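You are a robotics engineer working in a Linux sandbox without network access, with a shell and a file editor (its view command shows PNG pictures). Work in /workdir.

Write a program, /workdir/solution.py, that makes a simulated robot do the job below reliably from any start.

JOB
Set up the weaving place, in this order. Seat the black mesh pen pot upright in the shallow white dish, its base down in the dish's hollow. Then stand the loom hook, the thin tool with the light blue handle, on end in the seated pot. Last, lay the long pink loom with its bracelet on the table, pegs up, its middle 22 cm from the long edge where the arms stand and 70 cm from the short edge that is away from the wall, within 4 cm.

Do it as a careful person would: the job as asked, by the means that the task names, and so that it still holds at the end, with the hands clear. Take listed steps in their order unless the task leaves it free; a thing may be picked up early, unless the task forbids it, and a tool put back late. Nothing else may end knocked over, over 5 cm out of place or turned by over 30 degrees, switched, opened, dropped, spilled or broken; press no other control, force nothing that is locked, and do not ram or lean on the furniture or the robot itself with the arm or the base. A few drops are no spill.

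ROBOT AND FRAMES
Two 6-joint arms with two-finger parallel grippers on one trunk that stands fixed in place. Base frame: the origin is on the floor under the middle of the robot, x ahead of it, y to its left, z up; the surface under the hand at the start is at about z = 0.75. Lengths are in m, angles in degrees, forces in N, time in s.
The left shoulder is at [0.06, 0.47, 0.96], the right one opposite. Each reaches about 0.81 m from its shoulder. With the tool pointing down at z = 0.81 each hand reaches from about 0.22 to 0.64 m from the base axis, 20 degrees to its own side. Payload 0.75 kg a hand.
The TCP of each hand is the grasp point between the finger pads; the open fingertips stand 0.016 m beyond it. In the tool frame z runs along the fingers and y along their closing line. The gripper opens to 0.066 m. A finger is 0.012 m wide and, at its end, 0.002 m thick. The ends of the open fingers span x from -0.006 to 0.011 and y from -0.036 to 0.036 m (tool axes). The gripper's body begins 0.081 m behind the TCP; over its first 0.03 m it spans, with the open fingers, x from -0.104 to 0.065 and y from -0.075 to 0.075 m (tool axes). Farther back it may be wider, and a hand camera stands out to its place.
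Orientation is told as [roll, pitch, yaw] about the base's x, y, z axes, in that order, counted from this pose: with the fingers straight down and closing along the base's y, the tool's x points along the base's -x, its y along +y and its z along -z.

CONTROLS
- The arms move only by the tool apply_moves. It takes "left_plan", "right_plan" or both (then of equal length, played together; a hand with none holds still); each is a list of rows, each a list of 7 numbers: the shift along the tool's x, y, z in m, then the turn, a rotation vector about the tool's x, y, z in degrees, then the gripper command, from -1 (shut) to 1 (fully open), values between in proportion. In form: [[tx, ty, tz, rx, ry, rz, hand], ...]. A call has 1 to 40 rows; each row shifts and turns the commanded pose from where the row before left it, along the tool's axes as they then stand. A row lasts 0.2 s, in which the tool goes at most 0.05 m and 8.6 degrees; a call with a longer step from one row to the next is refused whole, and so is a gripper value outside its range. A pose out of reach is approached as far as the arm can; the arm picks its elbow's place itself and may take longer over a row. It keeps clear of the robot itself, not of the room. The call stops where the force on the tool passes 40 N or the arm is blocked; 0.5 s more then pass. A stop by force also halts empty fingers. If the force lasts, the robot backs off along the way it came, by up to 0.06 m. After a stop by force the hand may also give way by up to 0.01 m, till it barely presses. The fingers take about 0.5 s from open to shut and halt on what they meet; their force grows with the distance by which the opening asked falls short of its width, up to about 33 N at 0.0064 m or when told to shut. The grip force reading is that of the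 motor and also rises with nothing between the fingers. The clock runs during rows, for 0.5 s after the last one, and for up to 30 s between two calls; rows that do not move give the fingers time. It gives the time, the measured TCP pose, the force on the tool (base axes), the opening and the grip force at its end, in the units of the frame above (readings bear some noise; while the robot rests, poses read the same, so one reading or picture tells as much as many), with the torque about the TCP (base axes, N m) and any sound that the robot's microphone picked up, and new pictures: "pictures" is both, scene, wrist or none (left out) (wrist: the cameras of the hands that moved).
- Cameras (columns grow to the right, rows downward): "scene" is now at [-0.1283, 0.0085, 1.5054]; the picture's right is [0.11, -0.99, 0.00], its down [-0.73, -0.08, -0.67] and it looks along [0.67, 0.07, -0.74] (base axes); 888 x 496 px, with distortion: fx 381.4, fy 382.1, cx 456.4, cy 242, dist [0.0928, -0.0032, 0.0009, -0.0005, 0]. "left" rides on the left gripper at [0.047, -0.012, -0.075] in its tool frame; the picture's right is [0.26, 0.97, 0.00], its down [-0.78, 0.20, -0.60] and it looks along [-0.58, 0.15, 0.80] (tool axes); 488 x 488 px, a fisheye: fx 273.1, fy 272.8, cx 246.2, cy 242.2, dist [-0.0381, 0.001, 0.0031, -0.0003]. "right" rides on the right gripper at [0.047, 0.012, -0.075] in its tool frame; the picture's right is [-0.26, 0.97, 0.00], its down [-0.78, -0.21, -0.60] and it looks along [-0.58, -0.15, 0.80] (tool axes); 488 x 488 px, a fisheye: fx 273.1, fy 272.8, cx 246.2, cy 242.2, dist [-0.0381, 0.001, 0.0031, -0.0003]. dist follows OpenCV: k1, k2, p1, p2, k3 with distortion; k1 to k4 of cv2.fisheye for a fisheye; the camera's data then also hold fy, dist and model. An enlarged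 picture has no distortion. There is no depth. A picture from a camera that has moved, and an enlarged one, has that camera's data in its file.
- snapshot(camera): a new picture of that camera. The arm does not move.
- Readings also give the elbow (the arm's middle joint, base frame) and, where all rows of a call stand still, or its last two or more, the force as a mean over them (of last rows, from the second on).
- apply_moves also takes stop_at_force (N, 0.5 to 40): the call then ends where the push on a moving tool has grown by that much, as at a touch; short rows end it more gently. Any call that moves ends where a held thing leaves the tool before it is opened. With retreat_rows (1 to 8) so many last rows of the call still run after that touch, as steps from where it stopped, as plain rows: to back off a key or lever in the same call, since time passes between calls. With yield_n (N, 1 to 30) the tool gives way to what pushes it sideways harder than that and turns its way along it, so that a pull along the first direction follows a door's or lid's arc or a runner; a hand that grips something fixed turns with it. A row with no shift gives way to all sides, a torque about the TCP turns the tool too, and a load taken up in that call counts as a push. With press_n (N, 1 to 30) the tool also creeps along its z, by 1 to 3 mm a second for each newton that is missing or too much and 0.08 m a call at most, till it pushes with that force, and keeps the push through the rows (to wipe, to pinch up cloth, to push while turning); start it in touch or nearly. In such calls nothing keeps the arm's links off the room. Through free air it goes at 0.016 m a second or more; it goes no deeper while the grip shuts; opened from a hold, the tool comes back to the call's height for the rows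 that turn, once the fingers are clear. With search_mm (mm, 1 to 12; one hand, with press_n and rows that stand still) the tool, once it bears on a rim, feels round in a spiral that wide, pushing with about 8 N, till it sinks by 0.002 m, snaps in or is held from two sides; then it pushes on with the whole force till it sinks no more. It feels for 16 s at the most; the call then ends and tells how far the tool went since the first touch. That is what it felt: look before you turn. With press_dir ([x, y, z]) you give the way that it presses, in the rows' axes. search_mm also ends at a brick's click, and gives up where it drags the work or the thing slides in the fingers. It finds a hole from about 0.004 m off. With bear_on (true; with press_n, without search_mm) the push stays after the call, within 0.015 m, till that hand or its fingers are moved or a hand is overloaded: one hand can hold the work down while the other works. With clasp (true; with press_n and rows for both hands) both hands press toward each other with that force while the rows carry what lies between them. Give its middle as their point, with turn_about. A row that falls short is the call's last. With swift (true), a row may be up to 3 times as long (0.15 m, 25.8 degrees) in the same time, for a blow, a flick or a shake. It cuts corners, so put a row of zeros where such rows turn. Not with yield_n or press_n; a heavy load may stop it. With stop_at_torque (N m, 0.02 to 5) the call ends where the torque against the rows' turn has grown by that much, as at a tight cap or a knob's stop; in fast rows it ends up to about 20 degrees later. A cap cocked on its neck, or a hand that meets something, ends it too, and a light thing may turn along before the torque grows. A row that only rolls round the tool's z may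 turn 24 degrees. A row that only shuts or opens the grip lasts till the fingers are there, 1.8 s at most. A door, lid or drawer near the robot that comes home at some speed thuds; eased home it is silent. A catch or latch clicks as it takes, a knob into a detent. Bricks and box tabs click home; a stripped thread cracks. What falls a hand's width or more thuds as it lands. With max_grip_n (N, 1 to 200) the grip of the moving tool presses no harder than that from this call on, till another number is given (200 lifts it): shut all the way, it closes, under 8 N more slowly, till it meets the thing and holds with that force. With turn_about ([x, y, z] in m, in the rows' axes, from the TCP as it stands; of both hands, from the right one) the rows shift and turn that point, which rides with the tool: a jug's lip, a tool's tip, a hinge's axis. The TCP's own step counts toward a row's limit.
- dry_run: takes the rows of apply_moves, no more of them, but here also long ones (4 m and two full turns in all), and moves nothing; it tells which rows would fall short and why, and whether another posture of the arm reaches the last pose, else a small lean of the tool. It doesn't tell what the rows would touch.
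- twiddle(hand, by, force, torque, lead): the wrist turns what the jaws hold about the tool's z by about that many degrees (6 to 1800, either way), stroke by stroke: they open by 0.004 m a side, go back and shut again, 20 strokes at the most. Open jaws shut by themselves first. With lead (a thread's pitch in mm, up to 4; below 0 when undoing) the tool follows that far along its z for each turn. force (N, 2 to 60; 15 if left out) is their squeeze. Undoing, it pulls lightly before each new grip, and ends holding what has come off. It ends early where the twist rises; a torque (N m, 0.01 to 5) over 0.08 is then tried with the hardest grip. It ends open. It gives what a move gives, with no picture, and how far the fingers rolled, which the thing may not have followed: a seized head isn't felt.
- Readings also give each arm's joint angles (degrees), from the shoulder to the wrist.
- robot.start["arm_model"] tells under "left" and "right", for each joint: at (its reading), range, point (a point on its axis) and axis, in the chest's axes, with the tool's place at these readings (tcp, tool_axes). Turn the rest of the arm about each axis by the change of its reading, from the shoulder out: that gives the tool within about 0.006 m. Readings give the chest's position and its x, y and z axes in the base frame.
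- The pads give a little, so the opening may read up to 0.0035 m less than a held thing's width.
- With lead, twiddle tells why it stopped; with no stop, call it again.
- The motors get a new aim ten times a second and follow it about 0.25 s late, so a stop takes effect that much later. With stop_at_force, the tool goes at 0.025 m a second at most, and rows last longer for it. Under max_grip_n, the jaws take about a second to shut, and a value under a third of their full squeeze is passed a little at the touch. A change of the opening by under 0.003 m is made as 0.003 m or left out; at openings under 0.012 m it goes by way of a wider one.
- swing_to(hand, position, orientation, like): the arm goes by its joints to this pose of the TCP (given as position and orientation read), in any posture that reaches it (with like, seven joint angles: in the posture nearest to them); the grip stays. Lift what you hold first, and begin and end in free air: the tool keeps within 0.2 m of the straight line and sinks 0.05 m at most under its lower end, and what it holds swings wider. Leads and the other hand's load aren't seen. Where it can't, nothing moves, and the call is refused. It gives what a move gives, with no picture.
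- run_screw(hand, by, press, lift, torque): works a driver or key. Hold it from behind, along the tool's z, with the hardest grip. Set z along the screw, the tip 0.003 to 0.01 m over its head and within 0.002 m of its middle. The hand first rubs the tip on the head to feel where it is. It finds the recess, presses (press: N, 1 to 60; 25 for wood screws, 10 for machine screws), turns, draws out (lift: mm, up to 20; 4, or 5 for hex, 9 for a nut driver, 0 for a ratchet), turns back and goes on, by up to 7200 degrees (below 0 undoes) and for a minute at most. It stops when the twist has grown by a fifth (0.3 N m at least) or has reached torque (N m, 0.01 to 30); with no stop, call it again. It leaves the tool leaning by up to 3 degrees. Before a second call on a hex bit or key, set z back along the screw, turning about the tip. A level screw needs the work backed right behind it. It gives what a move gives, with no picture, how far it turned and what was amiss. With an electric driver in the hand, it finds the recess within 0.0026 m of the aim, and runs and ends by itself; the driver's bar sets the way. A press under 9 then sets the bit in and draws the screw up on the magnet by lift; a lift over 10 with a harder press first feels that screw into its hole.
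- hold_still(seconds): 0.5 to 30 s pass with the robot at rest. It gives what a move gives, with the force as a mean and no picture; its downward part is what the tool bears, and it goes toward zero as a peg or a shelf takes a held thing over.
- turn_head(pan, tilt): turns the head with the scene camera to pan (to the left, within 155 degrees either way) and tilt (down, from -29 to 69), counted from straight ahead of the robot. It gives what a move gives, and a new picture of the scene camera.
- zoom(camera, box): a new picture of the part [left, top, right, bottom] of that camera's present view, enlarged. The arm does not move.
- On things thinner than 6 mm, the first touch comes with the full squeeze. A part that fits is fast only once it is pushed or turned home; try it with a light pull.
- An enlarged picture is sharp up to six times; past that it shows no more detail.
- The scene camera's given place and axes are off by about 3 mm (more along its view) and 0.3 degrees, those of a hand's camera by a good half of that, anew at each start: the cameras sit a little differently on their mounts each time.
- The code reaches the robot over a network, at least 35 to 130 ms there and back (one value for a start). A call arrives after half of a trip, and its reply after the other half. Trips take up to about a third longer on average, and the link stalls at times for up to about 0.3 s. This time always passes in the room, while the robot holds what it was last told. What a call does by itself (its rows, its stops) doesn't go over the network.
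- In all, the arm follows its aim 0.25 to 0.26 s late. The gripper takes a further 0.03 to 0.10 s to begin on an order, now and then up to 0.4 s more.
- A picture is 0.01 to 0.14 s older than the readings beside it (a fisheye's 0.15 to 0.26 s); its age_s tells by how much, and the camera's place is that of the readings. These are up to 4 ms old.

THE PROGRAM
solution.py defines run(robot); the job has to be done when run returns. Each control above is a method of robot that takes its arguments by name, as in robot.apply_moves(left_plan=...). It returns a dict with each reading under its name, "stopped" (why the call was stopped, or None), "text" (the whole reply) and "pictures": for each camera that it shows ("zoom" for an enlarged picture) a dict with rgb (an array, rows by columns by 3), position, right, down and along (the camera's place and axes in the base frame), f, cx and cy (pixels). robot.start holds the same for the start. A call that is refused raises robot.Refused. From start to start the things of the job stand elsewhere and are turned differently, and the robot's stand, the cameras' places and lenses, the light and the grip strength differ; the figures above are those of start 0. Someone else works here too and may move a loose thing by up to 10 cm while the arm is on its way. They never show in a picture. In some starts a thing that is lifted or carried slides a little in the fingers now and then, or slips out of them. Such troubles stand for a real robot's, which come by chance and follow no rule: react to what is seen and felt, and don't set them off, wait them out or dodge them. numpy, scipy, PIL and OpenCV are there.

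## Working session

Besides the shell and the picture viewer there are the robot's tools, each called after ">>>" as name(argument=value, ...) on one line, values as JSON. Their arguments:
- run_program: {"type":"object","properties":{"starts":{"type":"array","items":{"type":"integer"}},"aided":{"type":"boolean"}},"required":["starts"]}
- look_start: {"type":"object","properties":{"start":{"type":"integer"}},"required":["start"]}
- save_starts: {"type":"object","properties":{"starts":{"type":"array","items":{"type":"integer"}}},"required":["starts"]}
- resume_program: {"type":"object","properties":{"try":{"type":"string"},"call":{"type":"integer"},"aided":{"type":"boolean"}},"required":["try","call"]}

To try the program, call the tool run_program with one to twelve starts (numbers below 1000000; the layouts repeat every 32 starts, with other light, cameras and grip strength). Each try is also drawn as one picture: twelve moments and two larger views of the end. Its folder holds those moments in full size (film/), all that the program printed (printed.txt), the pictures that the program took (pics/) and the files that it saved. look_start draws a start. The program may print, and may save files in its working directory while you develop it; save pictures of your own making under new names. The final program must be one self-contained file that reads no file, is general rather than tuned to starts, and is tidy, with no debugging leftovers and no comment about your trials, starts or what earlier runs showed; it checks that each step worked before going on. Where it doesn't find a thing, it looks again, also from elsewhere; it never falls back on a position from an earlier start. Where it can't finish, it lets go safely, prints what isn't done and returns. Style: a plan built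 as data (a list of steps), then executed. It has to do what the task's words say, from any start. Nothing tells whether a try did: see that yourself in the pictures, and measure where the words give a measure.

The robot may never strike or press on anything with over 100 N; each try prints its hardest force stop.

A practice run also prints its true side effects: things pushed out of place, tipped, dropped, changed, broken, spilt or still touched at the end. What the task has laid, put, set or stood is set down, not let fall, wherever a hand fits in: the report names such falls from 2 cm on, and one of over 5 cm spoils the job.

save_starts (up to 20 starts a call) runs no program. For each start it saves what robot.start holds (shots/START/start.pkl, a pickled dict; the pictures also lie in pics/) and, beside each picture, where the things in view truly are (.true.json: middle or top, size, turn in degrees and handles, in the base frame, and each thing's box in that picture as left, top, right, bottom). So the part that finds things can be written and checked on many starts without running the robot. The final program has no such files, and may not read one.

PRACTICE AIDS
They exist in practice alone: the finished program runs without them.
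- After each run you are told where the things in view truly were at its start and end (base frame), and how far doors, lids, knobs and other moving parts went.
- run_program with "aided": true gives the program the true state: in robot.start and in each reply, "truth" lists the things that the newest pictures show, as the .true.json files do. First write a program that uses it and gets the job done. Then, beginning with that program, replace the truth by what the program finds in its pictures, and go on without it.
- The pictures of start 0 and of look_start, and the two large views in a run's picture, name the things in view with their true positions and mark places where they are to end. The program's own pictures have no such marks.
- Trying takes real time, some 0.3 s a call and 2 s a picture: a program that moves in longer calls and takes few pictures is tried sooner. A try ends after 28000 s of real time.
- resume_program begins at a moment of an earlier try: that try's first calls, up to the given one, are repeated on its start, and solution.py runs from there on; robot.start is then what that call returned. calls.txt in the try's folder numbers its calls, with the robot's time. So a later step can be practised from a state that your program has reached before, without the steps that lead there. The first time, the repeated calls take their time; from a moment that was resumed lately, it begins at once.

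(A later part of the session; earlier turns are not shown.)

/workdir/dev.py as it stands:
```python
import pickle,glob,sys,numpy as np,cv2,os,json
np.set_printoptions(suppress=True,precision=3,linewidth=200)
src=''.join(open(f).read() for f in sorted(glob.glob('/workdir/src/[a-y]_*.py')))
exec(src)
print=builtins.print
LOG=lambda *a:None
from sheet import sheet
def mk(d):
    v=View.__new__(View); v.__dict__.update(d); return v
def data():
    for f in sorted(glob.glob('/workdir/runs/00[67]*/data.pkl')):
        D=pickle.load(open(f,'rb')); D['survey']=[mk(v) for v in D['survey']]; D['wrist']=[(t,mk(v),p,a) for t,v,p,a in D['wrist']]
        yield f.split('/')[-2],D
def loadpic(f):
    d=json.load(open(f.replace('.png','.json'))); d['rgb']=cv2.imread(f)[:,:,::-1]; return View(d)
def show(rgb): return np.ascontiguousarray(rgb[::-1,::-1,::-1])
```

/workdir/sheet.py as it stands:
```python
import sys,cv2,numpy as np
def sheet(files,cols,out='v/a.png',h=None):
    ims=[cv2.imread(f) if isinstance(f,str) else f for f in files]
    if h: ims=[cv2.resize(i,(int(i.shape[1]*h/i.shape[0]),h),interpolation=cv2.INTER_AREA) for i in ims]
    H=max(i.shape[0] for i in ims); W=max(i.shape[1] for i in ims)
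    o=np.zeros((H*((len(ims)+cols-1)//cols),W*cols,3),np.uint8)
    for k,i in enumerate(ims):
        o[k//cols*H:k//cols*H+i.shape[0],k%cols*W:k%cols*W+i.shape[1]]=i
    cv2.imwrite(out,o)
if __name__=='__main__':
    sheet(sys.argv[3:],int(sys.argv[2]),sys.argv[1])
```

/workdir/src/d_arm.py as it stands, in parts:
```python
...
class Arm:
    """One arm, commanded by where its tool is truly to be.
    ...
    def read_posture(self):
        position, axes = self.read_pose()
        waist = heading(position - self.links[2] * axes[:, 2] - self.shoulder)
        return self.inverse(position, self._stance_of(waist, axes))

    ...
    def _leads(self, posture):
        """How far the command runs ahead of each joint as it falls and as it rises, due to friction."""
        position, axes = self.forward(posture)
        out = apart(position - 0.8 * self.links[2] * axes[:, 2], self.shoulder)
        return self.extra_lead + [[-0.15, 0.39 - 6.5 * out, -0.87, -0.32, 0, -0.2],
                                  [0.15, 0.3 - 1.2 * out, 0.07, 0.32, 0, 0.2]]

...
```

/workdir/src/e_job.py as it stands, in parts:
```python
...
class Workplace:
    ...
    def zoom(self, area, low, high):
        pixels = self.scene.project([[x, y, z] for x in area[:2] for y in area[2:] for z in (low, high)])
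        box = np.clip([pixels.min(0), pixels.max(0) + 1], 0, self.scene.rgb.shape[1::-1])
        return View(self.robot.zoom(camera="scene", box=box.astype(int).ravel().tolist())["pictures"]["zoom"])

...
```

```bash
cd /workdir; head -70 runs/009_start0/log.txt | cut -c1-220; echo ======; grep -v -e trace_pot runs/009_start2/log.txt | head -100 | cut -c1-200
```

```text
   trace_pot 1 [0.361 0.653 0.778] [ 3.444 -0.698 -0.   ] [-1.331 -0.061]
   seated? [182.231 -31.039  -0.   ] [-1.331 -0.061]
Going to seat the pen pot in the dish.
   move 12.5 right [ 0.502 -0.085  0.99 ] [ 32.4 -20.  -30.3] err [-0.5 -1.6  0.6] [-0.   0.4 -0.4] open 0.036
   move 15.3 right [ 0.58  -0.017  0.921] [ 32.4 -20.  -30.3] err [ 1.1  0.8 -1.9] [-0.2 -0.1  0.2] open 0.036
   look right True [0. 0. 0.] [0. 0. 0.]
   trace_pot 2 [0.736 0.75  0.806] [-0.908 -0.275  0.202] [-0.05  0.11]
Trouble: a place is out of the right arm's reach
time: 19.1
left_position: [0.2805, 0.4696, 1.0554]
left_orientation: [0.0, 1.2, 0.2]
left_wrist_force: [-2.5, -0.3, -2.9]
left_torque: [-0.01, -0.27, -0.01]
left_opening: 0.066
left_gripper_force: 0.0
left_joint angles: [0.1, -25.5, 0.0, 115.7, 0.0, 91.0, 0.2]
left_elbow: [-0.0152, 0.4701, 1.2559]
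right_position: [0.5751, -0.0217, 0.9358]
right_orientation: [-1.3, -37.1, 71.9]
right_wrist_force: [-29.2, -21.0, -5.5]
right_torque: [0.25, -0.32, -0.13]
right_opening: 0.036
right_gripper_force: 0.1
right_joint angles: [35.3, 55.3, 0.0, 32.3, 22.6, 62.5, -41.4]
right_elbow: [0.2889, -0.3081, 1.082]
right joints allow a turn about the tool's z of: [210.0, -130.0]
chest position: [-0.0001, -0.0001, 0.9601]
chest axes: [[1.0, 0.0, 0.0], [0.0, 1.0, 0.0], [0.0, 0.0, 1.0]]
head pan, tilt: [0.0, 49.9]
stops so far: 1, the hardest at 40 N
stopped in row 4 (right hand): the force on the tool passed its limit at 40 N (the readings are from after the stop); the commanded pose is now the measured one
Trouble: the right arm stopped: stopped in row 4 (right hand): the force on the tool passed its limit at 40 N (the readings are from after the stop); the commanded pose is now the measured one
time: 21.1
left_position: [0.2806, 0.4696, 1.0555]
left_orientation: [0.0, 1.2, 0.2]
left_wrist_force: [-2.7, 0.5, -2.1]
left_torque: [-0.02, -0.28, 0.0]
left_opening: 0.066
left_gripper_force: 0.1
left_joint angles: [0.1, -25.5, 0.0, 115.7, 0.0, 91.0, 0.2]
left_elbow: [-0.0152, 0.4701, 1.2559]
right_position: [0.5724, -0.023, 0.9473]
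right_orientation: [-1.6, -37.5, 72.2]
right_wrist_force: [-29.2, -20.4, -6.0]
right_torque: [0.3, -0.24, -0.08]
right_opening: 0.036
right_gripper_force: 0.1
right_joint angles: [35.3, 53.4, 0.0, 33.7, 22.7, 62.5, -41.5]
right_elbow: [0.286, -0.3098, 1.0911]
right joints allow a turn about the tool's z of: [210.0, -130.0]
chest position: [-0.0001, -0.0001, 0.9601]
chest axes: [[1.0, 0.0, -0.0001], [0.0, 1.0, 0.0], [0.0001, 0.0, 1.0]]
head pan, tilt: [0.0, 49.9]
stops so far: 2, the hardest at 40 N
stopped in row 3 (right hand): the force on the tool passed its limit at 40 N (the readings are from after the stop); the commanded pose is now the measured one
Trouble: the right arm stopped: stopped in row 3 (right hand): the force on the tool passed its limit at 40 N (the readings are from after the stop); the commanded pose is now the measured one
time: 23.1
left_position: [0.2805, 0.4697, 1.0556]
left_orientation: [0.0, 1.2, 0.2]
left_wrist_force: [-2.4, -0.2, -3.1]
left_torque: [-0.02, -0.25, 0.03]
left_opening: 0.066
left_gripper_force: 0.0
left_joint angles: [0.1, -25.5, 0.0, 115.7, 0.0, 91.0, 0.2]
left_elbow: [-0.0152, 0.4701, 1.2559]
right_position: [0.5677, -0.0271, 0.9556]
right_orientation: [-1.5, -37.4, 72.0]
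right_wrist_force: [-26.6, -18.8, -4.2]
right_torque: [-0.13, -0.01, 0.03]
right_opening: 0.036
======
   seated? [ 172.301 -104.117    0.   ] [-0.266  0.228]
Going to seat the pen pot in the dish.
   move 13.0 right [ 0.492 -0.146  0.99 ] [ 22.6 -20.  -40. ] err [ 0.1  0.5 -0.8] [ 0.1  0.1 -0.3] open 0.036
   move 15.2 right [ 0.568 -0.089  0.92 ] [ 22.6 -20.  -40. ] err [ 1.3 -1.1 -0.3] [0.  0.3 0.2] open 0.036
   look right True [0. 0. 0.] [0. 0. 0.]
   move 18.4 right [ 0.567 -0.09   0.885] [ 22.2 -20.  -41.5] err [-1.1  0.   0.9] [0.2 0.1 0.2] open 0.036
   look right True [-2.019 -1.842  0.404] [ 0.257 -0.386  1.969]
   move 21.3 right [ 0.567 -0.089  0.871] [ 22.3 -20.  -41.5] err [-0.2 -0.3 -1.4] [-0.2  0.4  0.1] open 0.036
   move 22.9 right [ 0.567 -0.089  0.842] [ 22.3 -20.  -41.5] err [-0.2 -1.8 -0.4] [-0.3  0.4 -0.2] open 0.036
   move 24.4 right [ 0.567 -0.089  0.836] [ 22.3 -20.  -41.5] err [-1.3 -1.  -3.6] [-0.8 -0.1 -0.3] open 0.036
   closed 0.005 32.6
   look right False [-1.473 -1.624  0.657] [ 0.289 -0.346  1.931]
   TRUTH held pot est-true [ 2.7  0.1 -3.7] tilt 7 yaw 100.0 [0.748, 0.859]
   move 30.7 right [ 0.564 -0.079  0.852] [ 19.6 -20.  -58.8] err [-0.3 -0.8 -5.5] [-0.8 -0.1  0.1] open 0.005
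   look right False [-1.473 -1.624  0.657] [ 0.289 -0.346  1.931]
   TRUTH held pot est-true [ 3.4 -0.6 -3.4] tilt 0 yaw 116.0 [0.764, 0.863]
   move 35.3 right [ 0.563 -0.079  0.882] [ 18.8 -20.  -59.1] err [-0.2 -1.3 -1.1] [-0.2  0.1 -0.2] open 0.005
   look right True [-1.473 -1.624  0.657] [ 0.289 -0.346  1.931]
Trouble: the pot does not hang in the fingers as it should
   move 41.5 right [ 0.54  -0.095  0.99 ] [ 18.8 -20.  -59.1] err [ 0.  -1.1  2.5] [ 0.2 -0.1 -0.3] open 0.029
   seated? [ 160.5   -118.947    0.   ] [-0.163  0.179]
Going to seat the pen pot in the dish.
   move 52.1 right [ 0.481 -0.161  0.99 ] [ 22.9 -20.  -39.6] err [-1.2 -0.4  0.7] [-0.   0.2 -0.2] open 0.036
   move 54.1 right [ 0.556 -0.106  0.92 ] [ 22.9 -20.  -39.6] err [ 2.8 -0.3  1.1] [0.5 0.  0.2] open 0.036
   look right True [ 0.356  0.349 -0.608] [ 0.792 -0.451  1.749]
   move 57.3 right [ 0.556 -0.105  0.885] [ 22.1 -20.  -41.4] err [1.6 2.6 4.4] [0.5 0.3 0.1] open 0.036
   look right True [-1.993 -2.399  0.521] [ 0.132 -0.332  1.952]
   move 60.2 right [ 0.555 -0.105  0.871] [ 22.3 -20.  -41.3] err [ 0.5  1.8 -0.8] [0.3 0.5 0.4] open 0.036
   move 61.8 right [ 0.555 -0.105  0.842] [ 22.3 -20.  -41.3] err [-0.2 -1.9  1.8] [-0.   0.1 -0.1] open 0.036
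   move 63.2 right [ 0.555 -0.105  0.836] [ 22.3 -20.  -41.3] err [ 1.2 -1.4 -1.4] [-0.1  0.2  0. ] open 0.036
   closed 0.004 32.6
   look right False [-1.631 -2.11   1.01 ] [ 0.257 -0.268  1.992]
   TRUTH held pot est-true [ 1.7 -0.4 -3.7] tilt 6 yaw -173.0 [0.748, 0.857]
   move 69.5 right [ 0.553 -0.096  0.853] [ 20.2 -20.  -57. ] err [ 1.  -4.2 -4.7] [-0.6  0.2 -0.1] open 0.004
   look right False [-1.631 -2.11   1.01 ] [ 0.257 -0.268  1.992]
   TRUTH held pot est-true [ 2.6 -0.6 -2.9] tilt 0 yaw -159.0 [0.764, 0.862]
   move 74.1 right [ 0.553 -0.096  0.883] [ 19.8 -20.  -56.8] err [-0.6  1.3 -3.7] [-0.4  0.3 -0. ] open 0.004
   look right True [-1.631 -2.11   1.01 ] [ 0.257 -0.268  1.992]
   TRUTH held pot est-true [-1.6  0.3  0.2] tilt 0 yaw -159.0 [0.797, 0.895]
   move 77.2 right [ 0.558 -0.097  0.879] [ 19.7 -20.  -56.9] err [-0.4 -0.7 -2.1] [-0.3  0.2  0. ] open 0.004
   move 81.0 right [0.397 0.036 0.879] [ 19.7 -20.  -56.9] err [ 0.9  0.7 -2.1] [0.1 0.2 0.1] open 0.004
   look right True [-0.685 -3.094  2.015] [0.016 0.085 1.997]
   TRUTH held pot est-true [-2.1 -0.2  0.9] tilt 0 yaw -140.0 [0.791, 0.89]
   dish [ 0.011 -0.024 -0.   ]
   move 84.2 right [0.396 0.036 0.862] [ 19.5 -20.  -57.3] err [2.8 2.  4.4] [0.6 0.2 0.2] open 0.004
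   look right True [-0.481 -1.414  0.652] [ 0.202 -0.189  1.973]
   TRUTH held pot est-true [-2.4 -0.1  1. ] tilt 0 yaw -140.0 [0.782, 0.88]
   move 87.1 right [0.396 0.036 0.854] [ 19.3 -20.  -57.6] err [2.2 0.3 3.3] [ 0.3  0.3 -0.2] open 0.004
   move 88.3 right [0.396 0.036 0.854] [ 19.3 -20.  -57.6] err [ 1.6 -0.7 -1.2] [0.1 0.3 0.1] open 0.004
   move 89.6 right [0.396 0.036 0.854] [ 19.3 -20.  -57.6] err [ 0.7 -1.3 -1.7] [-0.2  0.3  0.1] open 0.004
   move 91.0 right [0.396 0.036 0.845] [ 19.3 -20.  -57.6] err [0.  1.1 4.1] [0.4 0.1 0.4] open 0.004
   TRUTH pot down est-true [-1.9 -0.6 -0. ] tilt 1 yaw -140.0 [0.765, 0.864]
   move 95.6 right [0.397 0.038 0.899] [ 19.3 -20.  -57.6] err [-0.2 -1.7  1.9] [0.  0.2 0.1] open 0.028
   move 98.3 right [0.396 0.036 0.99 ] [ 19.3 -20.  -57.6] err [ 0.6  1.1 -0.4] [ 0.2 -0.1 -0.1] open 0.028
   seated? [ 0.562  1.616 14.   ] [-0.928 -1.71 ]
   hook votes -19.239 -20.712 0.088
Going to stand the loom hook in the pot.
   hook votes -19.239 -20.712 0.088
   move 111.5 right [ 0.299 -0.325  0.99 ] [ -0.2  -0.2 -61.2] err [-0.6  0.2  2. ] [0.8 0.1 0.8] open 0.028
   move 113.8 right [ 0.341 -0.299  0.866] [ -0.2  -0.2 -61.2] err [ 0.1 -2.5  0.6] [ 0.2 -0.  -0.8] open 0.028
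   look right True [-0.407 -1.388  0.594] [ 0.183 -0.19   1.944]
   move 116.6 right [ 0.341 -0.297  0.806] [ -0.3  -0.2 -60.9] err [-5.4 -4.8 -3.7] [-0.9  0.1 -0. ] open 0.028
   look right True [ 0.92  -2.835  2.37 ] [ 0.242 -0.259  1.949]
   move 119.0 right [ 0.341 -0.296  0.794] [ -0.1  -0.  -60.1] err [0.2 1.7 1.8] [ 0.1 -0.1  0.3] open 0.028
   move 120.5 right [ 0.341 -0.296  0.772] [ -0.1  -0.  -60.1] err [-2.1  0.7 -1.2] [-0.3 -0.   0.3] open 0.028
   move 121.7 right [ 0.341 -0.296  0.766] [ -0.1  -0.  -60.1] err [-2.6 -0.3  2.1] [-0.6 -0.1 -0.1] open 0.027
   closed 0.01 33.0
   move 125.5 right [ 0.34  -0.296  0.859] [ -0.1  -0.  -60.1] err [ 1.9 -0.9 -1. ] [-0.4  0.1 -0.4] open 0.01
   move 131.4 right [ 0.326 -0.071  1.008] [ 90.4   0.  -13.2] err [ 2.2 -1.2 -3.3] [-0.6  0.4 -0.1] open 0.01
   move 133.8 right [0.333 0.028 1.008] [ 89.4   0.  -13.2] err [ 0.7 -1.2  0.6] [-0.   0.3  0.3] open 0.01
   TRUTH held hook by tool est-true [6.  1.2 7.7] tilt 90 yaw -29.0 [0.878, 1.021]
   TRUTH held hook seen est-true [ 0.8  2.4 -0.9] tilt 90 yaw -29.0 [0.878, 1.021]
   ways [ 0.164 -0.099 -0.982] [ 0.22  -0.07  -0.973]
   move 136.0 right [0.348 0.025 0.948] [ 86.6   0.  -11.1] err [ 0.   0.4 -0.5] [ 0.1 -0.1  0.1] open 0.01
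   TRUTH held hook by tool est-true [ 0.3  2.6 -0.4] tilt 87 yaw -47.0 [0.816, 0.96]
   TRUTH held hook seen est-true [-1.7  2.  -0.8] tilt 87 yaw -47.0 [0.816, 0.96]
   ways [ 0.168 -0.098 -0.981] [ 0.14  -0.101 -0.985]
   move 138.3 right [0.348 0.025 0.91 ] [ 87.5   0.  -12.5] err [ 0.6  0.7 -1.5] [-0.4 -0.  -0.1] open 0.01
   move 139.9 right [0.348 0.025 0.898] [ 87.5   0.  -12.5] err [-0.5  0.4  0.6] [-0.   0.1 -0.1] open 0.01
   TRUTH held hook by tool est-true [-1.1  1.5 -0.2] tilt 88 yaw -40.0 [0.767, 0.911]
   ways [ 0.17  -0.101 -0.98 ] None
Trouble: the hook does not hang in the fingers as it should
   move 142.6 right [0.333 0.028 1.008] [ 89.4   0.  -13.2] err [-0.2 -0.6 -2. ] [-0.1  0.1 -0.2] open 0.01
   move 145.1 right [ 0.326 -0.071  1.008] [ 90.4   0.  -13.2] err [-0.   2.5  0.5] [-0.  -0.1  0.1] open 0.01
   move 150.7 right [ 0.34  -0.296  0.859] [ -0.1  -0.  -60.1] err [-0.5  1.9  0.5] [ 0.2 -0.   0.2] open 0.01
   move 152.9 right [ 0.34  -0.296  0.769] [ -0.1  -0.  -60.1] err [3.9 3.7 3.7] [1.1 0.  0.1] open 0.01
   move 158.8 right [ 0.343 -0.292  0.99 ] [ -0.1  -0.  -60.1] err [ 1.7 -0.2 -2. ] [ 0.4  0.1 -0.2] open 0.034
   seated? [ 0.541  1.646 14.   ] [-0.786 -1.683]
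   hook votes -19.279 -20.703 0.088
Going to stand the loom hook in the pot.
   hook votes -19.279 -20.703 0.088
   move 171.6 right [ 0.299 -0.322  0.99 ] [ -0.1  -0.  -62.7] err [ 3.1 -0.7  0.9] [ 1.  -0.1 -0.3] open 0.028
   move 173.8 right [ 0.342 -0.296  0.866] [ -0.1  -0.  -62.7] err [-0.2  0.5  1.1] [-0.1  0.1 -0. ] open 0.028
   look right True [ 1.49  -2.934  2.245] [ 0.024 -0.052  1.874]
   move 176.7 right [ 0.342 -0.293  0.806] [ -0.4  -0.2 -62. ] err [ 0.9  1.  -2.1] [ 0.1  0.1 -0.2] open 0.028
   look right True [ 1.117 -2.636  2.331] [ 0.184 -0.365  1.866]
   move 179.1 right [ 0.342 -0.293  0.794] [ -0.4  -0.2 -61.8] err [-0.1  0.6  0.9] [-0.1  0.   0. ] open 0.028
   move 180.6 right [ 0.342 -0.293  0.772] [ -0.4  -0.2 -61.8] err [0.9 0.1 0.7] [0.3 0.2 0.3] open 0.028
   move 182.0 right [ 0.342 -0.293  0.766] [ -0.4  -0.2 -61.8] err [ 0.1 -0.3  1.5] [0.1 0.2 0.3] open 0.028
   closed 0.01 32.8
```

```bash
cd /workdir && head -26 runs/009_start2/log.txt | tail -14| cut -c1-200; echo; head -32 runs/009_start5/log.txt | cut -c1-200; grep -n -B8 -A22 "^time" runs/009_start2/log.txt | grep -v left_ | cut -c1-200
```

```text
   move 24.4 right [ 0.567 -0.089  0.836] [ 22.3 -20.  -41.5] err [-1.3 -1.  -3.6] [-0.8 -0.1 -0.3] open 0.036
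   closed 0.005 32.6
   look right False [-1.473 -1.624  0.657] [ 0.289 -0.346  1.931]
   trace_pot 1 [0.306 0.569 0.472] [-3.72   3.854 -0.   ] [ 5.508 -4.046]
   TRUTH held pot est-true [ 2.7  0.1 -3.7] tilt 7 yaw 100.0 [0.748, 0.859]
   move 30.7 right [ 0.564 -0.079  0.852] [ 19.6 -20.  -58.8] err [-0.3 -0.8 -5.5] [-0.8 -0.1  0.1] open 0.005
   look right False [-1.473 -1.624  0.657] [ 0.289 -0.346  1.931]
   trace_pot 1 [0.431 0.556 0.417] [0.994 0.146 0.   ] [ 0.265 -0.062]
   TRUTH held pot est-true [ 3.4 -0.6 -3.4] tilt 0 yaw 116.0 [0.764, 0.863]
   move 35.3 right [ 0.563 -0.079  0.882] [ 18.8 -20.  -59.1] err [-0.2 -1.3 -1.1] [-0.2  0.1 -0.2] open 0.005
   look right True [-1.473 -1.624  0.657] [ 0.289 -0.346  1.931]
   trace_pot 2 [0.347 0.25  0.861] [-4.991 -2.189  5.592] [0.009 0.834]
Trouble: the pot does not hang in the fingers as it should
   move 41.5 right [ 0.54  -0.095  0.99 ] [ 18.8 -20.  -59.1] err [ 0.  -1.1  2.5] [ 0.2 -0.1 -0.3] open 0.029

   trace_pot 1 [0.597 0.639 0.819] [ 1.69  -0.555  0.   ] [-1.217  0.402]
   seated? [153.222  68.344   0.   ] [-1.217  0.402]
Going to seat the pen pot in the dish.
   move 11.7 left [0.481 0.111 0.99 ] [23.7 20.  40.1] err [-1.  -0.4  0.6] [ 0.1 -0.4  0. ] open 0.036
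   move 14.3 left [0.556 0.048 0.921] [23.7 20.  40.1] err [ 1.4  2.4 -2.1] [-0.2  0.1  0.1] open 0.036
   look left True [0. 0. 0.] [0. 0. 0.]
   trace_pot 2 [0.833 0.917 0.514] [-0.461  0.479  0.914] [-0.133 -0.137]
   move 17.4 left [0.557 0.045 0.886] [20.5 20.  44.9] err [-3.  -0.9 -5.1] [-0.5  0.   0.3] open 0.036
   look left True [7.344 6.432 8.373] [ 1.674 -0.556 -0.595]
   trace_pot 2 [0.681 0.736 0.597] [0.267 0.007 0.084] [-0.218 -0.182]
   move 20.2 left [0.557 0.044 0.871] [20.3 20.  45.3] err [-1.6 -0.5 -5.8] [-0.4 -0.2 -0.3] open 0.036
   move 21.7 left [0.557 0.044 0.842] [20.3 20.  45.3] err [2.9 1.3 5.3] [0.  0.  0.4] open 0.036
   move 23.1 left [0.557 0.044 0.836] [20.3 20.  45.3] err [3.6 1.3 3.9] [ 0.2 -0.1 -0. ] open 0.036
   closed 0.005 25.7
   look left True [7.354 6.495 8.065] [ 1.697 -0.62  -0.678]
   trace_pot 2 [0.514 0.694 0.681] [2.018 3.632 1.455] [1.128 0.195]
   TRUTH held pot est-true [ 7.  -2.9  1. ] tilt 1 yaw 82.0 [0.75, 0.85]
   move 28.0 left [0.557 0.04  0.852] [21.2 20.  46.7] err [4.9 1.7 7.7] [ 0.3 -0.   0.1] open 0.005
   look left True [7.931 6.681 7.568] [ 1.721 -0.711 -0.897]
   trace_pot 2 [0.444 0.625 0.556] [1.195 0.164 0.655] [-1.202  0.534]
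   TRUTH held pot est-true [ 6.9 -2.8  1.2] tilt 1 yaw 80.0 [0.772, 0.872]
   move 31.2 left [0.557 0.039 0.881] [20.7 20.  46. ] err [-0.3 -1.9  4.9] [ 0.3 -0.2 -0.2] open 0.003
   look left True [8.164 6.038 7.155] [ 1.413 -0.697 -0.974]
   trace_pot 2 [0.208 0.278 0.25 ] [ 2.71   4.724 -5.08 ] [-3.22  -3.194]
Trouble: the pot does not hang in the fingers as it should
   move 36.8 left [0.527 0.065 0.99 ] [20.7 20.  46. ] err [ 1.  -2.9  5.1] [ 1.4  0.  -0.4] open 0.027
   trace_pot 1 [0.583 0.667 0.778] [ 2.587 -1.32   0.   ] [-1.278  0.56 ]
   seated? [168.118  35.597   0.   ] [-1.278  0.56 ]
Going to seat the pen pot in the dish.
   move 48.3 left [0.494 0.084 0.99 ] [27.1 20.  38.1] err [-1.3 -0.5  0.2] [-0.2 -0.3  0.1] open 0.036
   move 51.3 left [0.57  0.015 0.921] [27.1 20.  38.1] err [ 0.4  1.9 -1.3] [-0.1 -0.  -0.1] open 0.036
   look left True [6.892 7.056 7.596] [ 1.875 -0.654 -0.578]
197-   move 340.5 right [ 0.302 -0.317  0.99 ] [ -0.3  -0.  -67.2] err [ 2.5 -0.6  1.4] [ 0.6 -0.1 -0.2] open 0.028
198-   move 342.7 right [ 0.344 -0.29   0.866] [ -0.3  -0.  -67.2] err [-2.8  1.1 -0.4] [-0.1 -0.  -0.3] open 0.028
199-   look right True [ 1.049 -2.587  1.982] [ 0.021 -0.302  1.891]
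200-   move 345.6 right [ 0.344 -0.288  0.806] [ -0.3  -0.2 -66.8] err [ 1.7  1.1 -0.9] [ 0.2  0.2 -0.1] open 0.028
201-   look right True [ 1.391 -2.331  2.403] [ 0.224 -0.306  1.905]
202-   move 348.1 right [ 0.344 -0.287  0.794] [ -0.3  -0.2 -66.4] err [ 0.1  0.5 -0.7] [ 0.1  0.1 -0.1] open 0.028
203-   move 349.6 right [ 0.344 -0.287  0.772] [ -0.3  -0.2 -66.4] err [-0.6  0.3  0.2] [-0.2  0.1  0.2] open 0.028
204-   move 351.0 right [ 0.344 -0.287  0.766] [ -0.3  -0.2 -66.4] err [-0.4  0.1  1.7] [-0.2  0.1  0.2] open 0.028
205:time: 351.9
215-right_position: [0.3411, -0.285, 0.7664]
216-right_orientation: [0.4, 0.1, 99.5]
217-right_wrist_force: [2.6, 1.6, 0.9]
218-right_mean force: [-0.55, 0.76, 14.62]
219-right_torque: [-0.15, 0.31, -0.05]
220-right_opening: 0.0146
221-right_gripper_force: 0.5
222-right_joint angles: [33.3, 22.5, 0.0, 123.4, 0.1, 34.5, -66.3]
223-right_elbow: [0.2019, -0.3771, 1.215]
224-right joints allow a turn about the tool's z of: [240.0, -110.0]
225-chest position: [-0.0, -0.0001, 0.9599]
226-chest axes: [[1.0, 0.0, 0.0], [0.0, 1.0, 0.0], [0.0, 0.0, 1.0]]
227-head pan, tilt: [-0.1, 49.9]
```

```bash
cd /workdir && cat > t9.py <<'E'
from dev import *
class R: start=pickle.load(open('/workdir/shots/0/start.pkl','rb'))
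A=Arm(R,'right')
for f in sys.argv[1:]:
    print(f)
    for sd,aim,run,touch,lead in pickle.load(open(f+'/leads.pkl','rb'))[:34]:
        m=np.choose(run>0,A._leads(aim))
        print(sd[0],'T' if touch else ' ','aim',aim[1:4].round(0),'run',run[:4].round(1),'lead',lead[:4].round(2),'lead-model',(lead-m)[[0,1,2,3,5]].round(2))
E
python t9.py runs/009_start5 runs/009_start2
```

```text
runs/009_start5
l   aim [35. 64. 57.] run [-33.6  49.3 -40.4 -33.5] lead [ 0.06 -0.07 -1.06 -0.21] lead-model [ 0.21  0.22 -0.19  0.11 -0.04]
l   aim [63. 29. 65.] run [ -0.9  27.5 -35.2   7.8] lead [-0.22 -0.22 -1.39  0.52] lead-model [-0.07  0.18 -0.52  0.2   0.02]
l   aim [66. 30. 64.] run [-0.9  3.1  1.1 -1.2] lead [-0.03 -0.32 -0.64  0.11] lead-model [ 0.12  0.09 -0.71  0.43 -0.32]
l   aim [67. 31. 62.] run [ 0.2  0.8  0.2 -1.4] lead [ 0.3  -0.71 -0.76  0.3 ] lead-model [ 0.15 -0.3  -0.83  0.62 -0.05]
l   aim [69. 33. 58.] run [ 0.2  1.4  2.  -3.8] lead [ 0.05 -0.79  0.42 -0.78] lead-model [-0.1  -0.38  0.35 -0.46 -0.42]
l T aim [69. 34. 57.] run [-0.2  0.4  1.5 -1.8] lead [-0.27 -0.97  0.96 -1.08] lead-model [-0.12 -0.56  0.89 -0.76  0.03]
l   aim [68. 33. 58.] run [-0.6 -1.2 -0.5  1.6] lead [-0.4  -3.54  0.18 -0.63] lead-model [-0.25 -0.08  1.05 -0.95 -0.52]
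l   aim [67. 29. 63.] run [-0.3 -1.  -2.3  4.3] lead [-0.19 -3.42 -0.11 -0.64] lead-model [-0.04  0.05  0.76 -0.96  0.15]
l   aim [52. 36. 71.] run [  0.4 -14.2   7.5   7.4] lead [ 0.21 -2.69 -0.36  0.46] lead-model [ 0.06  0.52 -0.43  0.14 -0.16]
l   aim [38. 62. 53.] run [-35.6  52.  -42.5 -37.5] lead [-0.   -0.61 -0.17 -0.59] lead-model [ 0.15 -0.3   0.7  -0.27 -0.23]
l   aim [70. 16. 66.] run [ -0.7  32.4 -45.4  12.9] lead [-0.14 -0.23 -1.36  0.54] lead-model [ 0.01  0.2  -0.49  0.22  0.2 ]
l   aim [73. 18. 64.] run [-0.1  2.9 -0.1 -2.2] lead [-0.03 -1.23  0.79 -0.88] lead-model [ 0.12 -0.8   1.66 -0.56 -0.1 ]
l   aim [73. 21. 60.] run [ 0.1 -1.3  4.9 -3.7] lead [ 0.24 -3.03 -0.48  0.18] lead-model [ 0.09  0.53 -0.55  0.5   0.12]
l   aim [74. 24. 56.] run [ 0.1  1.4  2.6 -3.1] lead [ 0.11 -0.7  -0.16 -0.21] lead-model [-0.04 -0.27 -0.23  0.11 -0.08]
l T aim [74. 24. 55.] run [-0.1  0.5  0.7 -0.7] lead [-0.13 -0.51  0.02 -0.2 ] lead-model [ 0.02 -0.08 -0.05  0.12  0.09]
l   aim [77. 15. 63.] run [-0.5  3.  -9.3  7.6] lead [-0.05 -0.58 -1.1   0.71] lead-model [ 0.1  -0.14 -0.23  0.39  0.03]
l   aim [51. 39. 65.] run [  0.5 -25.9  24.    4.4] lead [ 0.17 -2.61 -0.36  0.38] lead-model [ 0.02  0.61 -0.43  0.06 -0.43]
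r   aim [40. 57. 58.] run [ 35.8  54.5 -47.8 -32.8] lead [ 0.22 -0.05 -1.54  0.2 ] lead-model [ 0.07  0.26 -0.67  0.52  0.39]
r   aim [40. 57. 58.] run [-0.   0.  -0.3  0.4] lead [ 0.15 -0.34 -0.85  0.19] lead-model [ 0.3  -0.03  0.02 -0.13 -0.19]
r   aim [39. 59. 56.] run [ 35.8  52.8 -45.4 -34.9] lead [-0.13 -0.1  -1.14 -0.16] lead-model [-0.28  0.2  -0.27  0.16 -0.27]
r   aim [39. 59. 55.] run [-0.1 -0.5  0.4 -0.6] lead [-0.24 -2.65  0.08 -0.45] lead-model [-0.09  0.24  0.01 -0.13  0.19]
r   aim [40. 57. 58.] run [ 35.6  53.9 -47.4 -32.5] lead [ 0.14 -0.35 -0.77 -0.1 ] lead-model [-0.01 -0.04  0.1   0.22  0.2 ]
r   aim [39. 59. 56.] run [ 35.9  52.9 -45.5 -34.7] lead [ 0.37 -0.65 -0.26 -0.52] lead-model [ 0.22 -0.34  0.61 -0.2   0.35]
r   aim [39. 58. 56.] run [ 0.  -0.1  0.2 -0.3] lead [ 0.11 -2.52  0.31 -0.75] lead-model [-0.04  0.39  0.24 -0.43  0.01]
r   aim [40. 57. 58.] run [ 35.6  53.9 -47.3 -32.5] lead [ 0.1   0.21 -1.55 -0.01] lead-model [-0.05  0.53 -0.68  0.31  0.06]
r   aim [39. 59. 56.] run [ 35.9  53.1 -45.6 -34.7] lead [ 0.25 -0.36 -1.05  0.05] lead-model [ 0.1  -0.05 -0.18  0.37  0.21]
r   aim [39. 59. 56.] run [-0.  -0.3 -0.2  0.2] lead [ 0.1  -2.67 -0.86  0.29] lead-model [ 0.25  0.23  0.01 -0.03  0.08]
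runs/009_start2
r   aim [33. 67. 57.] run [ 29.3  47.2 -37.4 -33.7] lead [ 0.06 -0.34 -0.91 -0.15] lead-model [-0.09 -0.06 -0.04  0.17  0.29]
r   aim [58. 37. 62.] run [  1.   25.  -30.    5.1] lead [ 0.12 -0.55 -0.74  0.27] lead-model [-0.03 -0.16  0.13 -0.05 -0.16]
r   aim [60. 39. 58.] run [ 0.2  2.   2.8 -4.4] lead [ 0.04 -0.07 -0.7   0.35] lead-model [-0.11  0.32 -0.77  0.67  0.11]
r   aim [61. 41. 55.] run [-0.1  1.1  0.9 -1.8] lead [-0.19 -0.17 -0.49  0.22] lead-model [-0.04  0.22 -0.56  0.54  0.01]
r   aim [63. 43. 52.] run [-0.1  1.9  1.9 -4. ] lead [-0.14 -0.03 -0.67 -0.04] lead-model [ 0.01  0.36 -0.74  0.28  0.23]
r T aim [64. 43. 51.] run [ 0.   0.6  0.1 -1. ] lead [-0.07 -0.44 -0.44 -0.65] lead-model [-0.22 -0.05 -0.51 -0.33  0.16]
r   aim [66. 36. 59.] run [ 1.1  1.6 -7.5  8.2] lead [ 0.1  -0.91  0.03 -0.44] lead-model [-0.05 -0.5   0.9  -0.76 -0.05]
r   aim [65. 31. 65.] run [ 0.1 -1.6 -3.7  5.3] lead [ 0.15 -3.27 -0.58 -0.19] lead-model [ 0.    0.16  0.29 -0.51  0.14]
r   aim [53. 31. 76.] run [ -0.4 -10.9  -1.7  11.1] lead [-0.04 -2.71 -0.81 -0.15] lead-model [ 0.11  0.52  0.06 -0.47  0.17]
r   aim [30. 72. 55.] run [ 28.5  43.4 -31.8 -35.6] lead [ 0.01 -0.24 -1.02 -0.11] lead-model [-0.14  0.01 -0.15  0.21  0.35]
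r   aim [52. 48. 57.] run [  1.   23.  -24.8   2.3] lead [ 0.16 -0.46 -0.74  0.21] lead-model [ 0.01 -0.1   0.13 -0.11  0.02]
r   aim [56. 49. 54.] run [ 0.5  3.1  1.2 -3. ] lead [-0.08 -0.5   0.2  -0.41] lead-model [-0.23 -0.13  0.13 -0.09  0.26]
r   aim [56. 50. 51.] run [-0.2  0.7  2.5 -2.9] lead [-0.29 -0.66  0.1  -0.1 ] lead-model [-0.14 -0.29  0.03  0.22 -0.42]
r   aim [59. 52. 47.] run [-0.3  2.1  1.8 -3.5] lead [-0.17 -0.22 -0.36 -0.11] lead-model [-0.02  0.14 -0.43  0.21  0.33]
r T aim [59. 52. 47.] run [ 0.1  0.9 -0.2 -0.8] lead [ 0.02 -0.39 -0.65 -0.1 ] lead-model [-0.13 -0.02  0.22  0.22 -0.02]
r   aim [60. 47. 53.] run [ 0.9  0.4 -5.   6.6] lead [ 0.26 -0.53 -0.93  0.1 ] lead-model [ 0.11 -0.16 -0.06 -0.22  0.45]
r   aim [58. 44. 58.] run [ 0.3 -2.  -2.9  4.8] lead [ 0.03 -3.33 -0.46 -0.19] lead-model [-0.12 -0.04  0.41 -0.51  0.03]
r   aim [59. 43. 58.] run [-0.5  0.5 -0.4 -0.2] lead [-0.2  -0.66 -0.53 -0.23] lead-model [-0.05 -0.28  0.34  0.09  0.4 ]
r   aim [55. 50. 55.] run [19.3  0.7 -1.3  0.6] lead [-0.   -0.97 -0.29 -0.04] lead-model [-0.15 -0.61  0.58 -0.36  0.28]
r   aim [57. 51. 53.] run [-0.2  0.9  0.9 -1.4] lead [-0.17 -1.03  0.53 -0.46] lead-model [-0.02 -0.66  0.46 -0.14  0.18]
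r   aim [57. 51. 52.] run [ 0.   0.8  0.9 -1. ] lead [-0.12 -0.88  0.62 -0.64] lead-model [-0.27 -0.51  0.55 -0.32  0.34]
r   aim [57. 51. 52.] run [ 0.1  0.1  0.4 -0.2] lead [-0.01 -0.98  0.63 -0.5 ] lead-model [-0.16 -0.61  0.56 -0.18 -0.04]
r   aim [57. 51. 52.] run [ 0.1 -0.1  0.   0.1] lead [ 0.04 -2.58  0.57 -0.15] lead-model [-0.11  0.63  0.5  -0.47  0.29]
r T aim [58. 51. 51.] run [ 0.1  0.6  0.4 -1.3] lead [-0.07 -0.5   0.65 -0.48] lead-model [-0.22 -0.13  0.58 -0.16 -0.07]
r   aim [55. 47. 59.] run [ 0.  -3.  -4.4  7.9] lead [-0.   -2.76 -0.82  0.  ] lead-model [-0.15  0.47  0.05 -0.32  0.27]
r   aim [53. 33. 75.] run [ -0.1   0.2 -13.9  15.6] lead [-0.1  -1.09 -0.58  0.16] lead-model [ 0.05 -0.72  0.29 -0.16  0.34]
r   aim [ -2. 107.  75.] run [ 31.3  11.9  -1.  -15.3] lead [-0.17 -0.04 -0.88 -0.1 ] lead-model [-0.32 -0.   -0.01  0.22 -0.54]
r   aim [ 18. 110.  52.] run [ -0.2  20.4  -0.3 -23. ] lead [ 0.24  0.15 -1.24  0.09] lead-model [ 0.39  0.24 -0.37  0.41  0.45]
r   aim [ 27. 113.  40.] run [  1.    9.    2.8 -11.6] lead [ 0.02  0.08 -0.39  0.27] lead-model [-0.13  0.17 -0.46  0.59  0.  ]
r   aim [ 28. 114.  38.] run [ 0.5  1.7 -0.6 -2.3] lead [-0.17  0.29 -1.04 -0.03] lead-model [-0.32  0.38 -0.17  0.29 -0.34]
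r   aim [ 32. 114.  34.] run [-0.2  3.9  0.5 -4.3] lead [-0.03  0.15 -0.1  -0.03] lead-model [ 0.12  0.24 -0.17  0.29 -0.06]
r T aim [ 33. 114.  33.] run [-0.3  0.9 -0.1 -1.1] lead [-0.17  0.56 -0.78 -0.93] lead-model [-0.02  0.65  0.09 -0.61  0.06]
r   aim [ 19. 111.  50.] run [  0.1 -13.9  -2.9  16.4] lead [ 0.07 -1.77 -0.59 -0.16] lead-model [-0.08 -0.02  0.28 -0.48  0.03]
r   aim [ 20. 125. -55.] run [  24.5   15.2   -3.9 -104.8] lead [-0.04 -0.08 -0.59 -0.4 ] lead-model [-0.19  0.    0.28 -0.08  0.15]
```

```bash
cd /workdir && cat > t10.py <<'E'
from dev import *
for k in range(12):
    class R: start=pickle.load(open(f'/workdir/shots/{k}/start.pkl','rb'))
    for sd in ('right','left'):
        A=Arm(R,sd); j=np.array(R.start[sd+'_joint angles']); m=R.start['arm_model'][sd]
        p=A.read_posture()
        print(k,sd[0],(p-[A.sign*j[0],j[1],j[3],j[5],0,A.sign*j[6]]).round(2),j[4],(j-m['at']).round(2),(1000*(np.array(m['tcp'])+R.start['chest position']-R.start[sd+'_position'])).round(1),A.links)
E
python t10.py; grep -h -A8 "^right_position" runs/009_start0/log.txt | grep -e position -e orient -e joint\ ang
```

```text
0 r [  0.04  11.25 -11.26  -0.06   0.11   0.14] 0.0 [ 0.    0.02  0.   -0.04  0.03  0.04 -0.01] [-0.2 -0.2  0. ] [0.306 0.3   0.2  ]
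0 l [ -0.01  11.18 -11.12  -0.05   0.    -0.1 ] 0.0 [-0.01  0.03  0.   -0.02  0.   -0.01 -0.04] [0.  0.  0.2] [0.306 0.3   0.2  ]
1 r [ -0.01  11.23 -11.24   0.01  -0.13   0.09] 0.2 [ 0.01  0.    0.    0.03  0.05 -0.02 -0.04] [0.  0.1 0.1] [0.306 0.3   0.2  ]
1 l [ -0.    11.18 -11.18  -0.14   0.07  -0.  ] 0.1 [-0.01  0.    0.    0.02  0.01  0.03  0.01] [-0.1  0.   0. ] [0.306 0.3   0.2  ]
2 r [ -0.04  11.15 -11.18  -0.11   0.05   0.06] 0.0 [0.03 0.03 0.   0.01 0.01 0.03 0.  ] [-0.1  0.2  0. ] [0.306 0.3   0.2  ]
2 l [ -0.02  11.25 -11.24   0.01   0.11  -0.02] 0.2 [-0.02 -0.03  0.    0.01  0.05 -0.04 -0.03] [-0.1 -0.  -0.1] [0.306 0.3   0.2  ]
3 r [ -0.04  11.15 -11.23  -0.04  -0.04   0.05] 0.1 [0.05 0.01 0.   0.01 0.05 0.02 0.  ] [ 0.1  0.1 -0.4] [0.306 0.3   0.2  ]
3 l [ -0.07  11.21 -11.25  -0.04  -0.05  -0.17] 0.0 [ 0.   -0.02  0.    0.04 -0.01 -0.02 -0.02] [ 0.3  0.3 -0.2] [0.306 0.3   0.2  ]
4 r [  0.02  11.26 -11.25  -0.1   -0.09   0.12] 0.1 [ 0.   -0.03  0.    0.05 -0.01  0.01  0.  ] [-0.1 -0.2  0.1] [0.306 0.3   0.2  ]
4 l [ -0.06  11.21 -11.2   -0.01  -0.09  -0.09] -0.1 [-0.02  0.04  0.   -0.02 -0.01 -0.02 -0.04] [-0.1  0.2  0.2] [0.306 0.3   0.2  ]
5 r [  0.03  11.22 -11.24  -0.01   0.06   0.12] 0.0 [ 0.03 -0.01  0.    0.03 -0.02 -0.02 -0.05] [ 0.1 -0.1 -0.1] [0.306 0.3   0.2  ]
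5 l [ -0.08  11.26 -11.3   -0.05  -0.06  -0.1 ] 0.0 [-0.03  0.    0.    0.03  0.04  0.02  0.04] [-0.4  0.  -0.1] [0.306 0.3   0.2  ]
6 r [ -0.    11.23 -11.21  -0.04  -0.03  -0.  ] 0.0 [-0.02 -0.01  0.    0.   -0.01 -0.01  0.04] [-0.1  0.   0.1] [0.306 0.3   0.2  ]
6 l [ -0.    11.23 -11.13  -0.06   0.    -0.  ] 0.0 [-0.01 -0.03  0.   -0.02  0.01 -0.04  0.04] [0.1 0.1 0.1] [0.306 0.3   0.2  ]
7 r [  0.01  11.19 -11.26  -0.07   0.06   0.11] 0.0 [0.05 0.02 0.   0.04 0.01 0.02 0.04] [ 0.1 -0.2 -0.1] [0.306 0.3   0.2  ]
7 l [ -0.04  11.22 -11.22  -0.01  -0.13  -0.03] -0.1 [-0.03  0.03  0.   -0.02 -0.05 -0.01  0.04] [-0.2 -0.1  0.1] [0.306 0.3   0.2  ]
8 r [ -0.01  11.21 -11.16  -0.02   0.11   0.09] -0.1 [ 0.   -0.01  0.   -0.03  0.    0.   -0.02] [0.  0.1 0.1] [0.306 0.3   0.2  ]
8 l [  0.04  11.27 -11.24  -0.02  -0.01  -0.09] 0.0 [ 0.03 -0.04  0.   -0.03  0.04  0.04 -0.04] [ 0.   0.1 -0.1] [0.306 0.3   0.2  ]
9 r [ -0.01  11.18 -11.2    0.05  -0.01  -0.02] 0.0 [ 0.    0.    0.    0.01 -0.03 -0.04  0.05] [0.2 0.3 0. ] [0.306 0.3   0.2  ]
9 l [  0.03  11.29 -11.28   0.     0.1   -0.07] 0.1 [ 0.03 -0.01  0.   -0.04 -0.04  0.05 -0.04] [0.  0.1 0.1] [0.306 0.3   0.2  ]
10 r [  0.04  11.23 -11.17  -0.06  -0.03   0.04] 0.0 [-0.04 -0.04  0.    0.01 -0.02  0.02 -0.03] [0.2 0.1 0.1] [0.306 0.3   0.2  ]
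10 l [  0.    11.22 -11.17  -0.01  -0.     0.08] 0.0 [-0.04  0.01  0.   -0.04  0.02 -0.02  0.04] [ 0.2 -0.2  0.1] [0.306 0.3   0.2  ]
11 r [  0.01  11.14 -11.11  -0.1    0.07   0.11] 0.0 [ 0.    0.02  0.   -0.03  0.04  0.03  0.  ] [0.2 0.2 0. ] [0.306 0.3   0.2  ]
11 l [ -0.05  11.19 -11.16  -0.03  -0.08  -0.07] -0.1 [ 0.    0.    0.   -0.03 -0.02  0.    0.  ] [-0.   0.3 -0.1] [0.306 0.3   0.2  ]
right_position: [0.5751, -0.0217, 0.9358]
right_orientation: [-1.3, -37.1, 71.9]
right_joint angles: [35.3, 55.3, 0.0, 32.3, 22.6, 62.5, -41.4]
right_position: [0.5724, -0.023, 0.9473]
right_orientation: [-1.6, -37.5, 72.2]
right_joint angles: [35.3, 53.4, 0.0, 33.7, 22.7, 62.5, -41.5]
right_position: [0.5677, -0.0271, 0.9556]
right_orientation: [-1.5, -37.4, 72.0]
right_joint angles: [35.3, 50.9, 0.0, 37.0, 22.7, 61.9, -41.6]
right_position: [0.5637, -0.031, 0.9684]
right_orientation: [-1.9, -37.9, 72.4]
right_joint angles: [35.2, 48.2, 0.0, 39.8, 23.1, 61.3, -42.2]
```

```bash
cd /workdir && awk '$2>345 && $2<356' runs/009_start2/calls.txt; head -3 runs/009_start2/calls.txt; cat > solution.py <<'E'
def run(robot):
    def show(r): print(r['time'],r['stopped'],r['right_position'],r['right_wrist_force'],r.get('right_mean force'),r['right_opening'],r['right_gripper_force'])
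    show(robot.start); print(list(robot.start))
    robot.snapshot(camera='right')
    robot.zoom(camera='scene',box=[560,280,700,380])
    for w in (0.024,0.02,0.016,0.012,0.0):
        show(robot.apply_moves(right_plan=[[0,0,0,0,0,0,2*w/0.066-1]]*2,pictures='wrist' if w<0.017 else 'none'))
E
```

```text
232 345.6 s apply_moves
233 346.5 s apply_moves
234 348.1 s apply_moves
235 349.6 s apply_moves
236 351.0 s apply_moves
237 351.9 s apply_moves
238 353.3 s apply_moves
239 354.1 s swing_to
1 2.4 s swing_to
2 4.0 s swing_to
3 5.3 s turn_head
```

>>> resume_program(try="009_start2", call=236)

```text
start 2: the program ran to its end; ended at 357 s after 7 calls; force stops 0; side effects: loom hook is still touched; picture: runs/010_start2/film.png
truly, at the start (base frame, m): pen pot middle [0.532, -0.079, 0.799], turned 99.0 degrees; dish top [0.36, 0.025, 0.758], turned -90.0 degrees; loom hook middle [0.34, -0.352, 0.756], turned -90.0 degrees; pot top [0.532, -0.079, 0.754], turned 99.0 degrees; pink peg loom middle [0.37, -0.118, 0.765], turned -27.0 degrees; craft table top [0.58, -0.19, 0.75], turned -90.0 degrees; bead dish middle [0.36, 0.025, 0.762], turned -90.0 degrees; rubber band middle [0.354, 0.102, 0.751]; count key middle [0.434, 0.148, 0.78], slid to -0.0 (shut 0.0, open 0.002); rubber band middle [0.325, 0.102, 0.751]; rubber band middle [0.354, 0.124, 0.751]; rubber band middle [0.328, 0.124, 0.751]; starburst bracelet middle [0.37, -0.12, 0.774], turned -27.0 degrees; rubber band middle [0.353, 0.146, 0.751]; band counter middle [0.42, 0.16, 0.764], turned 90.0 degrees; rubber band middle [0.326, 0.147, 0.751]
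truly, at the end (base frame, m): pen pot middle [0.36, 0.025, 0.814], turned -140.0 degrees; dish top [0.36, 0.025, 0.758], turned -90.0 degrees; loom hook middle [0.348, -0.342, 0.756], turned -81.0 degrees; pot top [0.361, 0.027, 0.769], turned -140.0 degrees; pink peg loom middle [0.37, -0.118, 0.765], turned -27.0 degrees; craft table top [0.58, -0.19, 0.75], turned -90.0 degrees; loom band middle [0.407, -0.25, 0.761], turned -86.0 degrees; loom band middle [0.413, -0.26, 0.761], turned -88.0 degrees; loom band middle [0.41, -0.25, 0.76], turned -88.0 degrees; loom band middle [0.417, -0.285, 0.753], turned -80.0 degrees; loom band middle [0.415, -0.262, 0.754], turned -85.0 degrees; loom band middle [0.414, -0.25, 0.761], turned -93.0 degrees; loom band middle [0.417, -0.257, 0.758], turned -85.0 degrees; letter bead middle [0.403, -0.23, 0.762], turned -88.0 degrees; letter bead middle [0.417, -0.311, 0.755], turned 54.0 degrees; loom band middle [0.421, -0.256, 0.764], turned -101.0 degrees
truly, parts that move: count key slides from 0 (shut) to 2 (open) mm: -0 at the start, -0 to -0 on the way, -0 at the end; ink pad lid turns from 0 (shut) to 180 (open) degrees: 180 at the start, 180 to 180 on the way, 180 at the end; bead box lid turns from 0 (shut) to 186 (open) degrees: 186 at the start, 186 to 186 on the way, 186 at the end; clear key slides from 0 (shut) to 2 (open) mm: -0 at the start, -0 to -0 on the way, -0 at the end
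351.0 None [0.3414, -0.2851, 0.7663] [0.1, -0.6, 14.4] [0.88, 0.42, 13.26] 0.0275 0.7
['stopped', 'text', 'time', 'left_position', 'left_orientation', 'left_wrist_force', 'left_mean force', 'left_torque', 'left_opening', 'left_gripper_force', 'left_joint angles', 'left_elbow', 'right_position', 'right_orientation', 'right_wrist_force', 'right_mean force', 'right_torque', 'right_opening', 'right_gripper_force', 'right_joint angles', 'right_elbow', "right joints allow a turn about the tool's z of", 'chest position', 'chest axes', 'head pan, tilt', 'pictures', 'arm_model']
352.3 None [0.3405, -0.2854, 0.7663] [1.0, 1.6, 20.2] [0.68, 1.62, 19.24] 0.0257 3.7
353.5 None [0.3397, -0.2852, 0.7661] [-4.0, -1.0, 20.5] [-2.73, -0.07, 20.49] 0.0223 9.1
354.7 None [0.3394, -0.2853, 0.7661] [-0.4, 2.0, 21.2] [-1.26, 1.31, 20.46] 0.019 9.0
355.8 None [0.3391, -0.2855, 0.7662] [-6.4, -2.3, 19.2] [-5.75, -1.28, 19.2] 0.015 9.3
356.8 None [0.3389, -0.2856, 0.7662] [-8.2, -2.5, 18.7] [-7.35, -2.55, 19.25] 0.0107 33.0
```

```bash
cd /workdir && ls runs/009_start5/pics/*.png | head -30 | xargs -n1 basename | tr '\n' ' '; echo; ls runs/009_start2/pics/*.png | head -30 | xargs -n1 basename | tr '\n' ' '; python - <<'E'
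import glob,sys
sys.path.insert(0,'/workdir')
from sheet import sheet
a=sorted(glob.glob('runs/009_start5/pics/*_left.png'))[3:6]; b=sorted(glob.glob('runs/009_start2/pics/*_right.png'))[5:6]
def nxt(f):
    n=int(f.split('/')[-1][:3]); return f.rsplit('/',1)[0]+'/%03d_zoom.png'%(n+1)
import cv2
z=[cv2.imread(nxt(f)) for f in a+b]; z=[i[:,(i.shape[1]-496)//2:][:,:496] for i in z]
sheet(a+b+z,4,'v/s.png',h=400)
E
```

```text
000_left.png 000_right.png 000_scene.png 003_scene.png 005_scene.png 006_zoom.png 007_zoom.png 008_zoom.png 009_zoom.png 013_left.png 014_zoom.png 017_left.png 018_zoom.png 024_left.png 025_zoom.png 026_scene.png 028_left.png 029_zoom.png 030_scene.png 032_left.png 033_zoom.png 039_scene.png 041_scene.png 042_zoom.png 043_zoom.png 044_zoom.png 045_zoom.png 049_left.png 050_zoom.png 053_left.png 
000_left.png 000_right.png 000_scene.png 003_scene.png 005_scene.png 006_zoom.png 007_zoom.png 008_zoom.png 009_zoom.png 013_right.png 014_zoom.png 017_right.png 018_zoom.png 024_right.png 025_zoom.png 026_scene.png 028_right.png 029_zoom.png 030_scene.png 032_right.png 033_zoom.png 040_scene.png 042_scene.png 043_zoom.png 044_zoom.png 045_zoom.png 046_zoom.png 050_right.png 051_zoom.png 054_right.png 
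```

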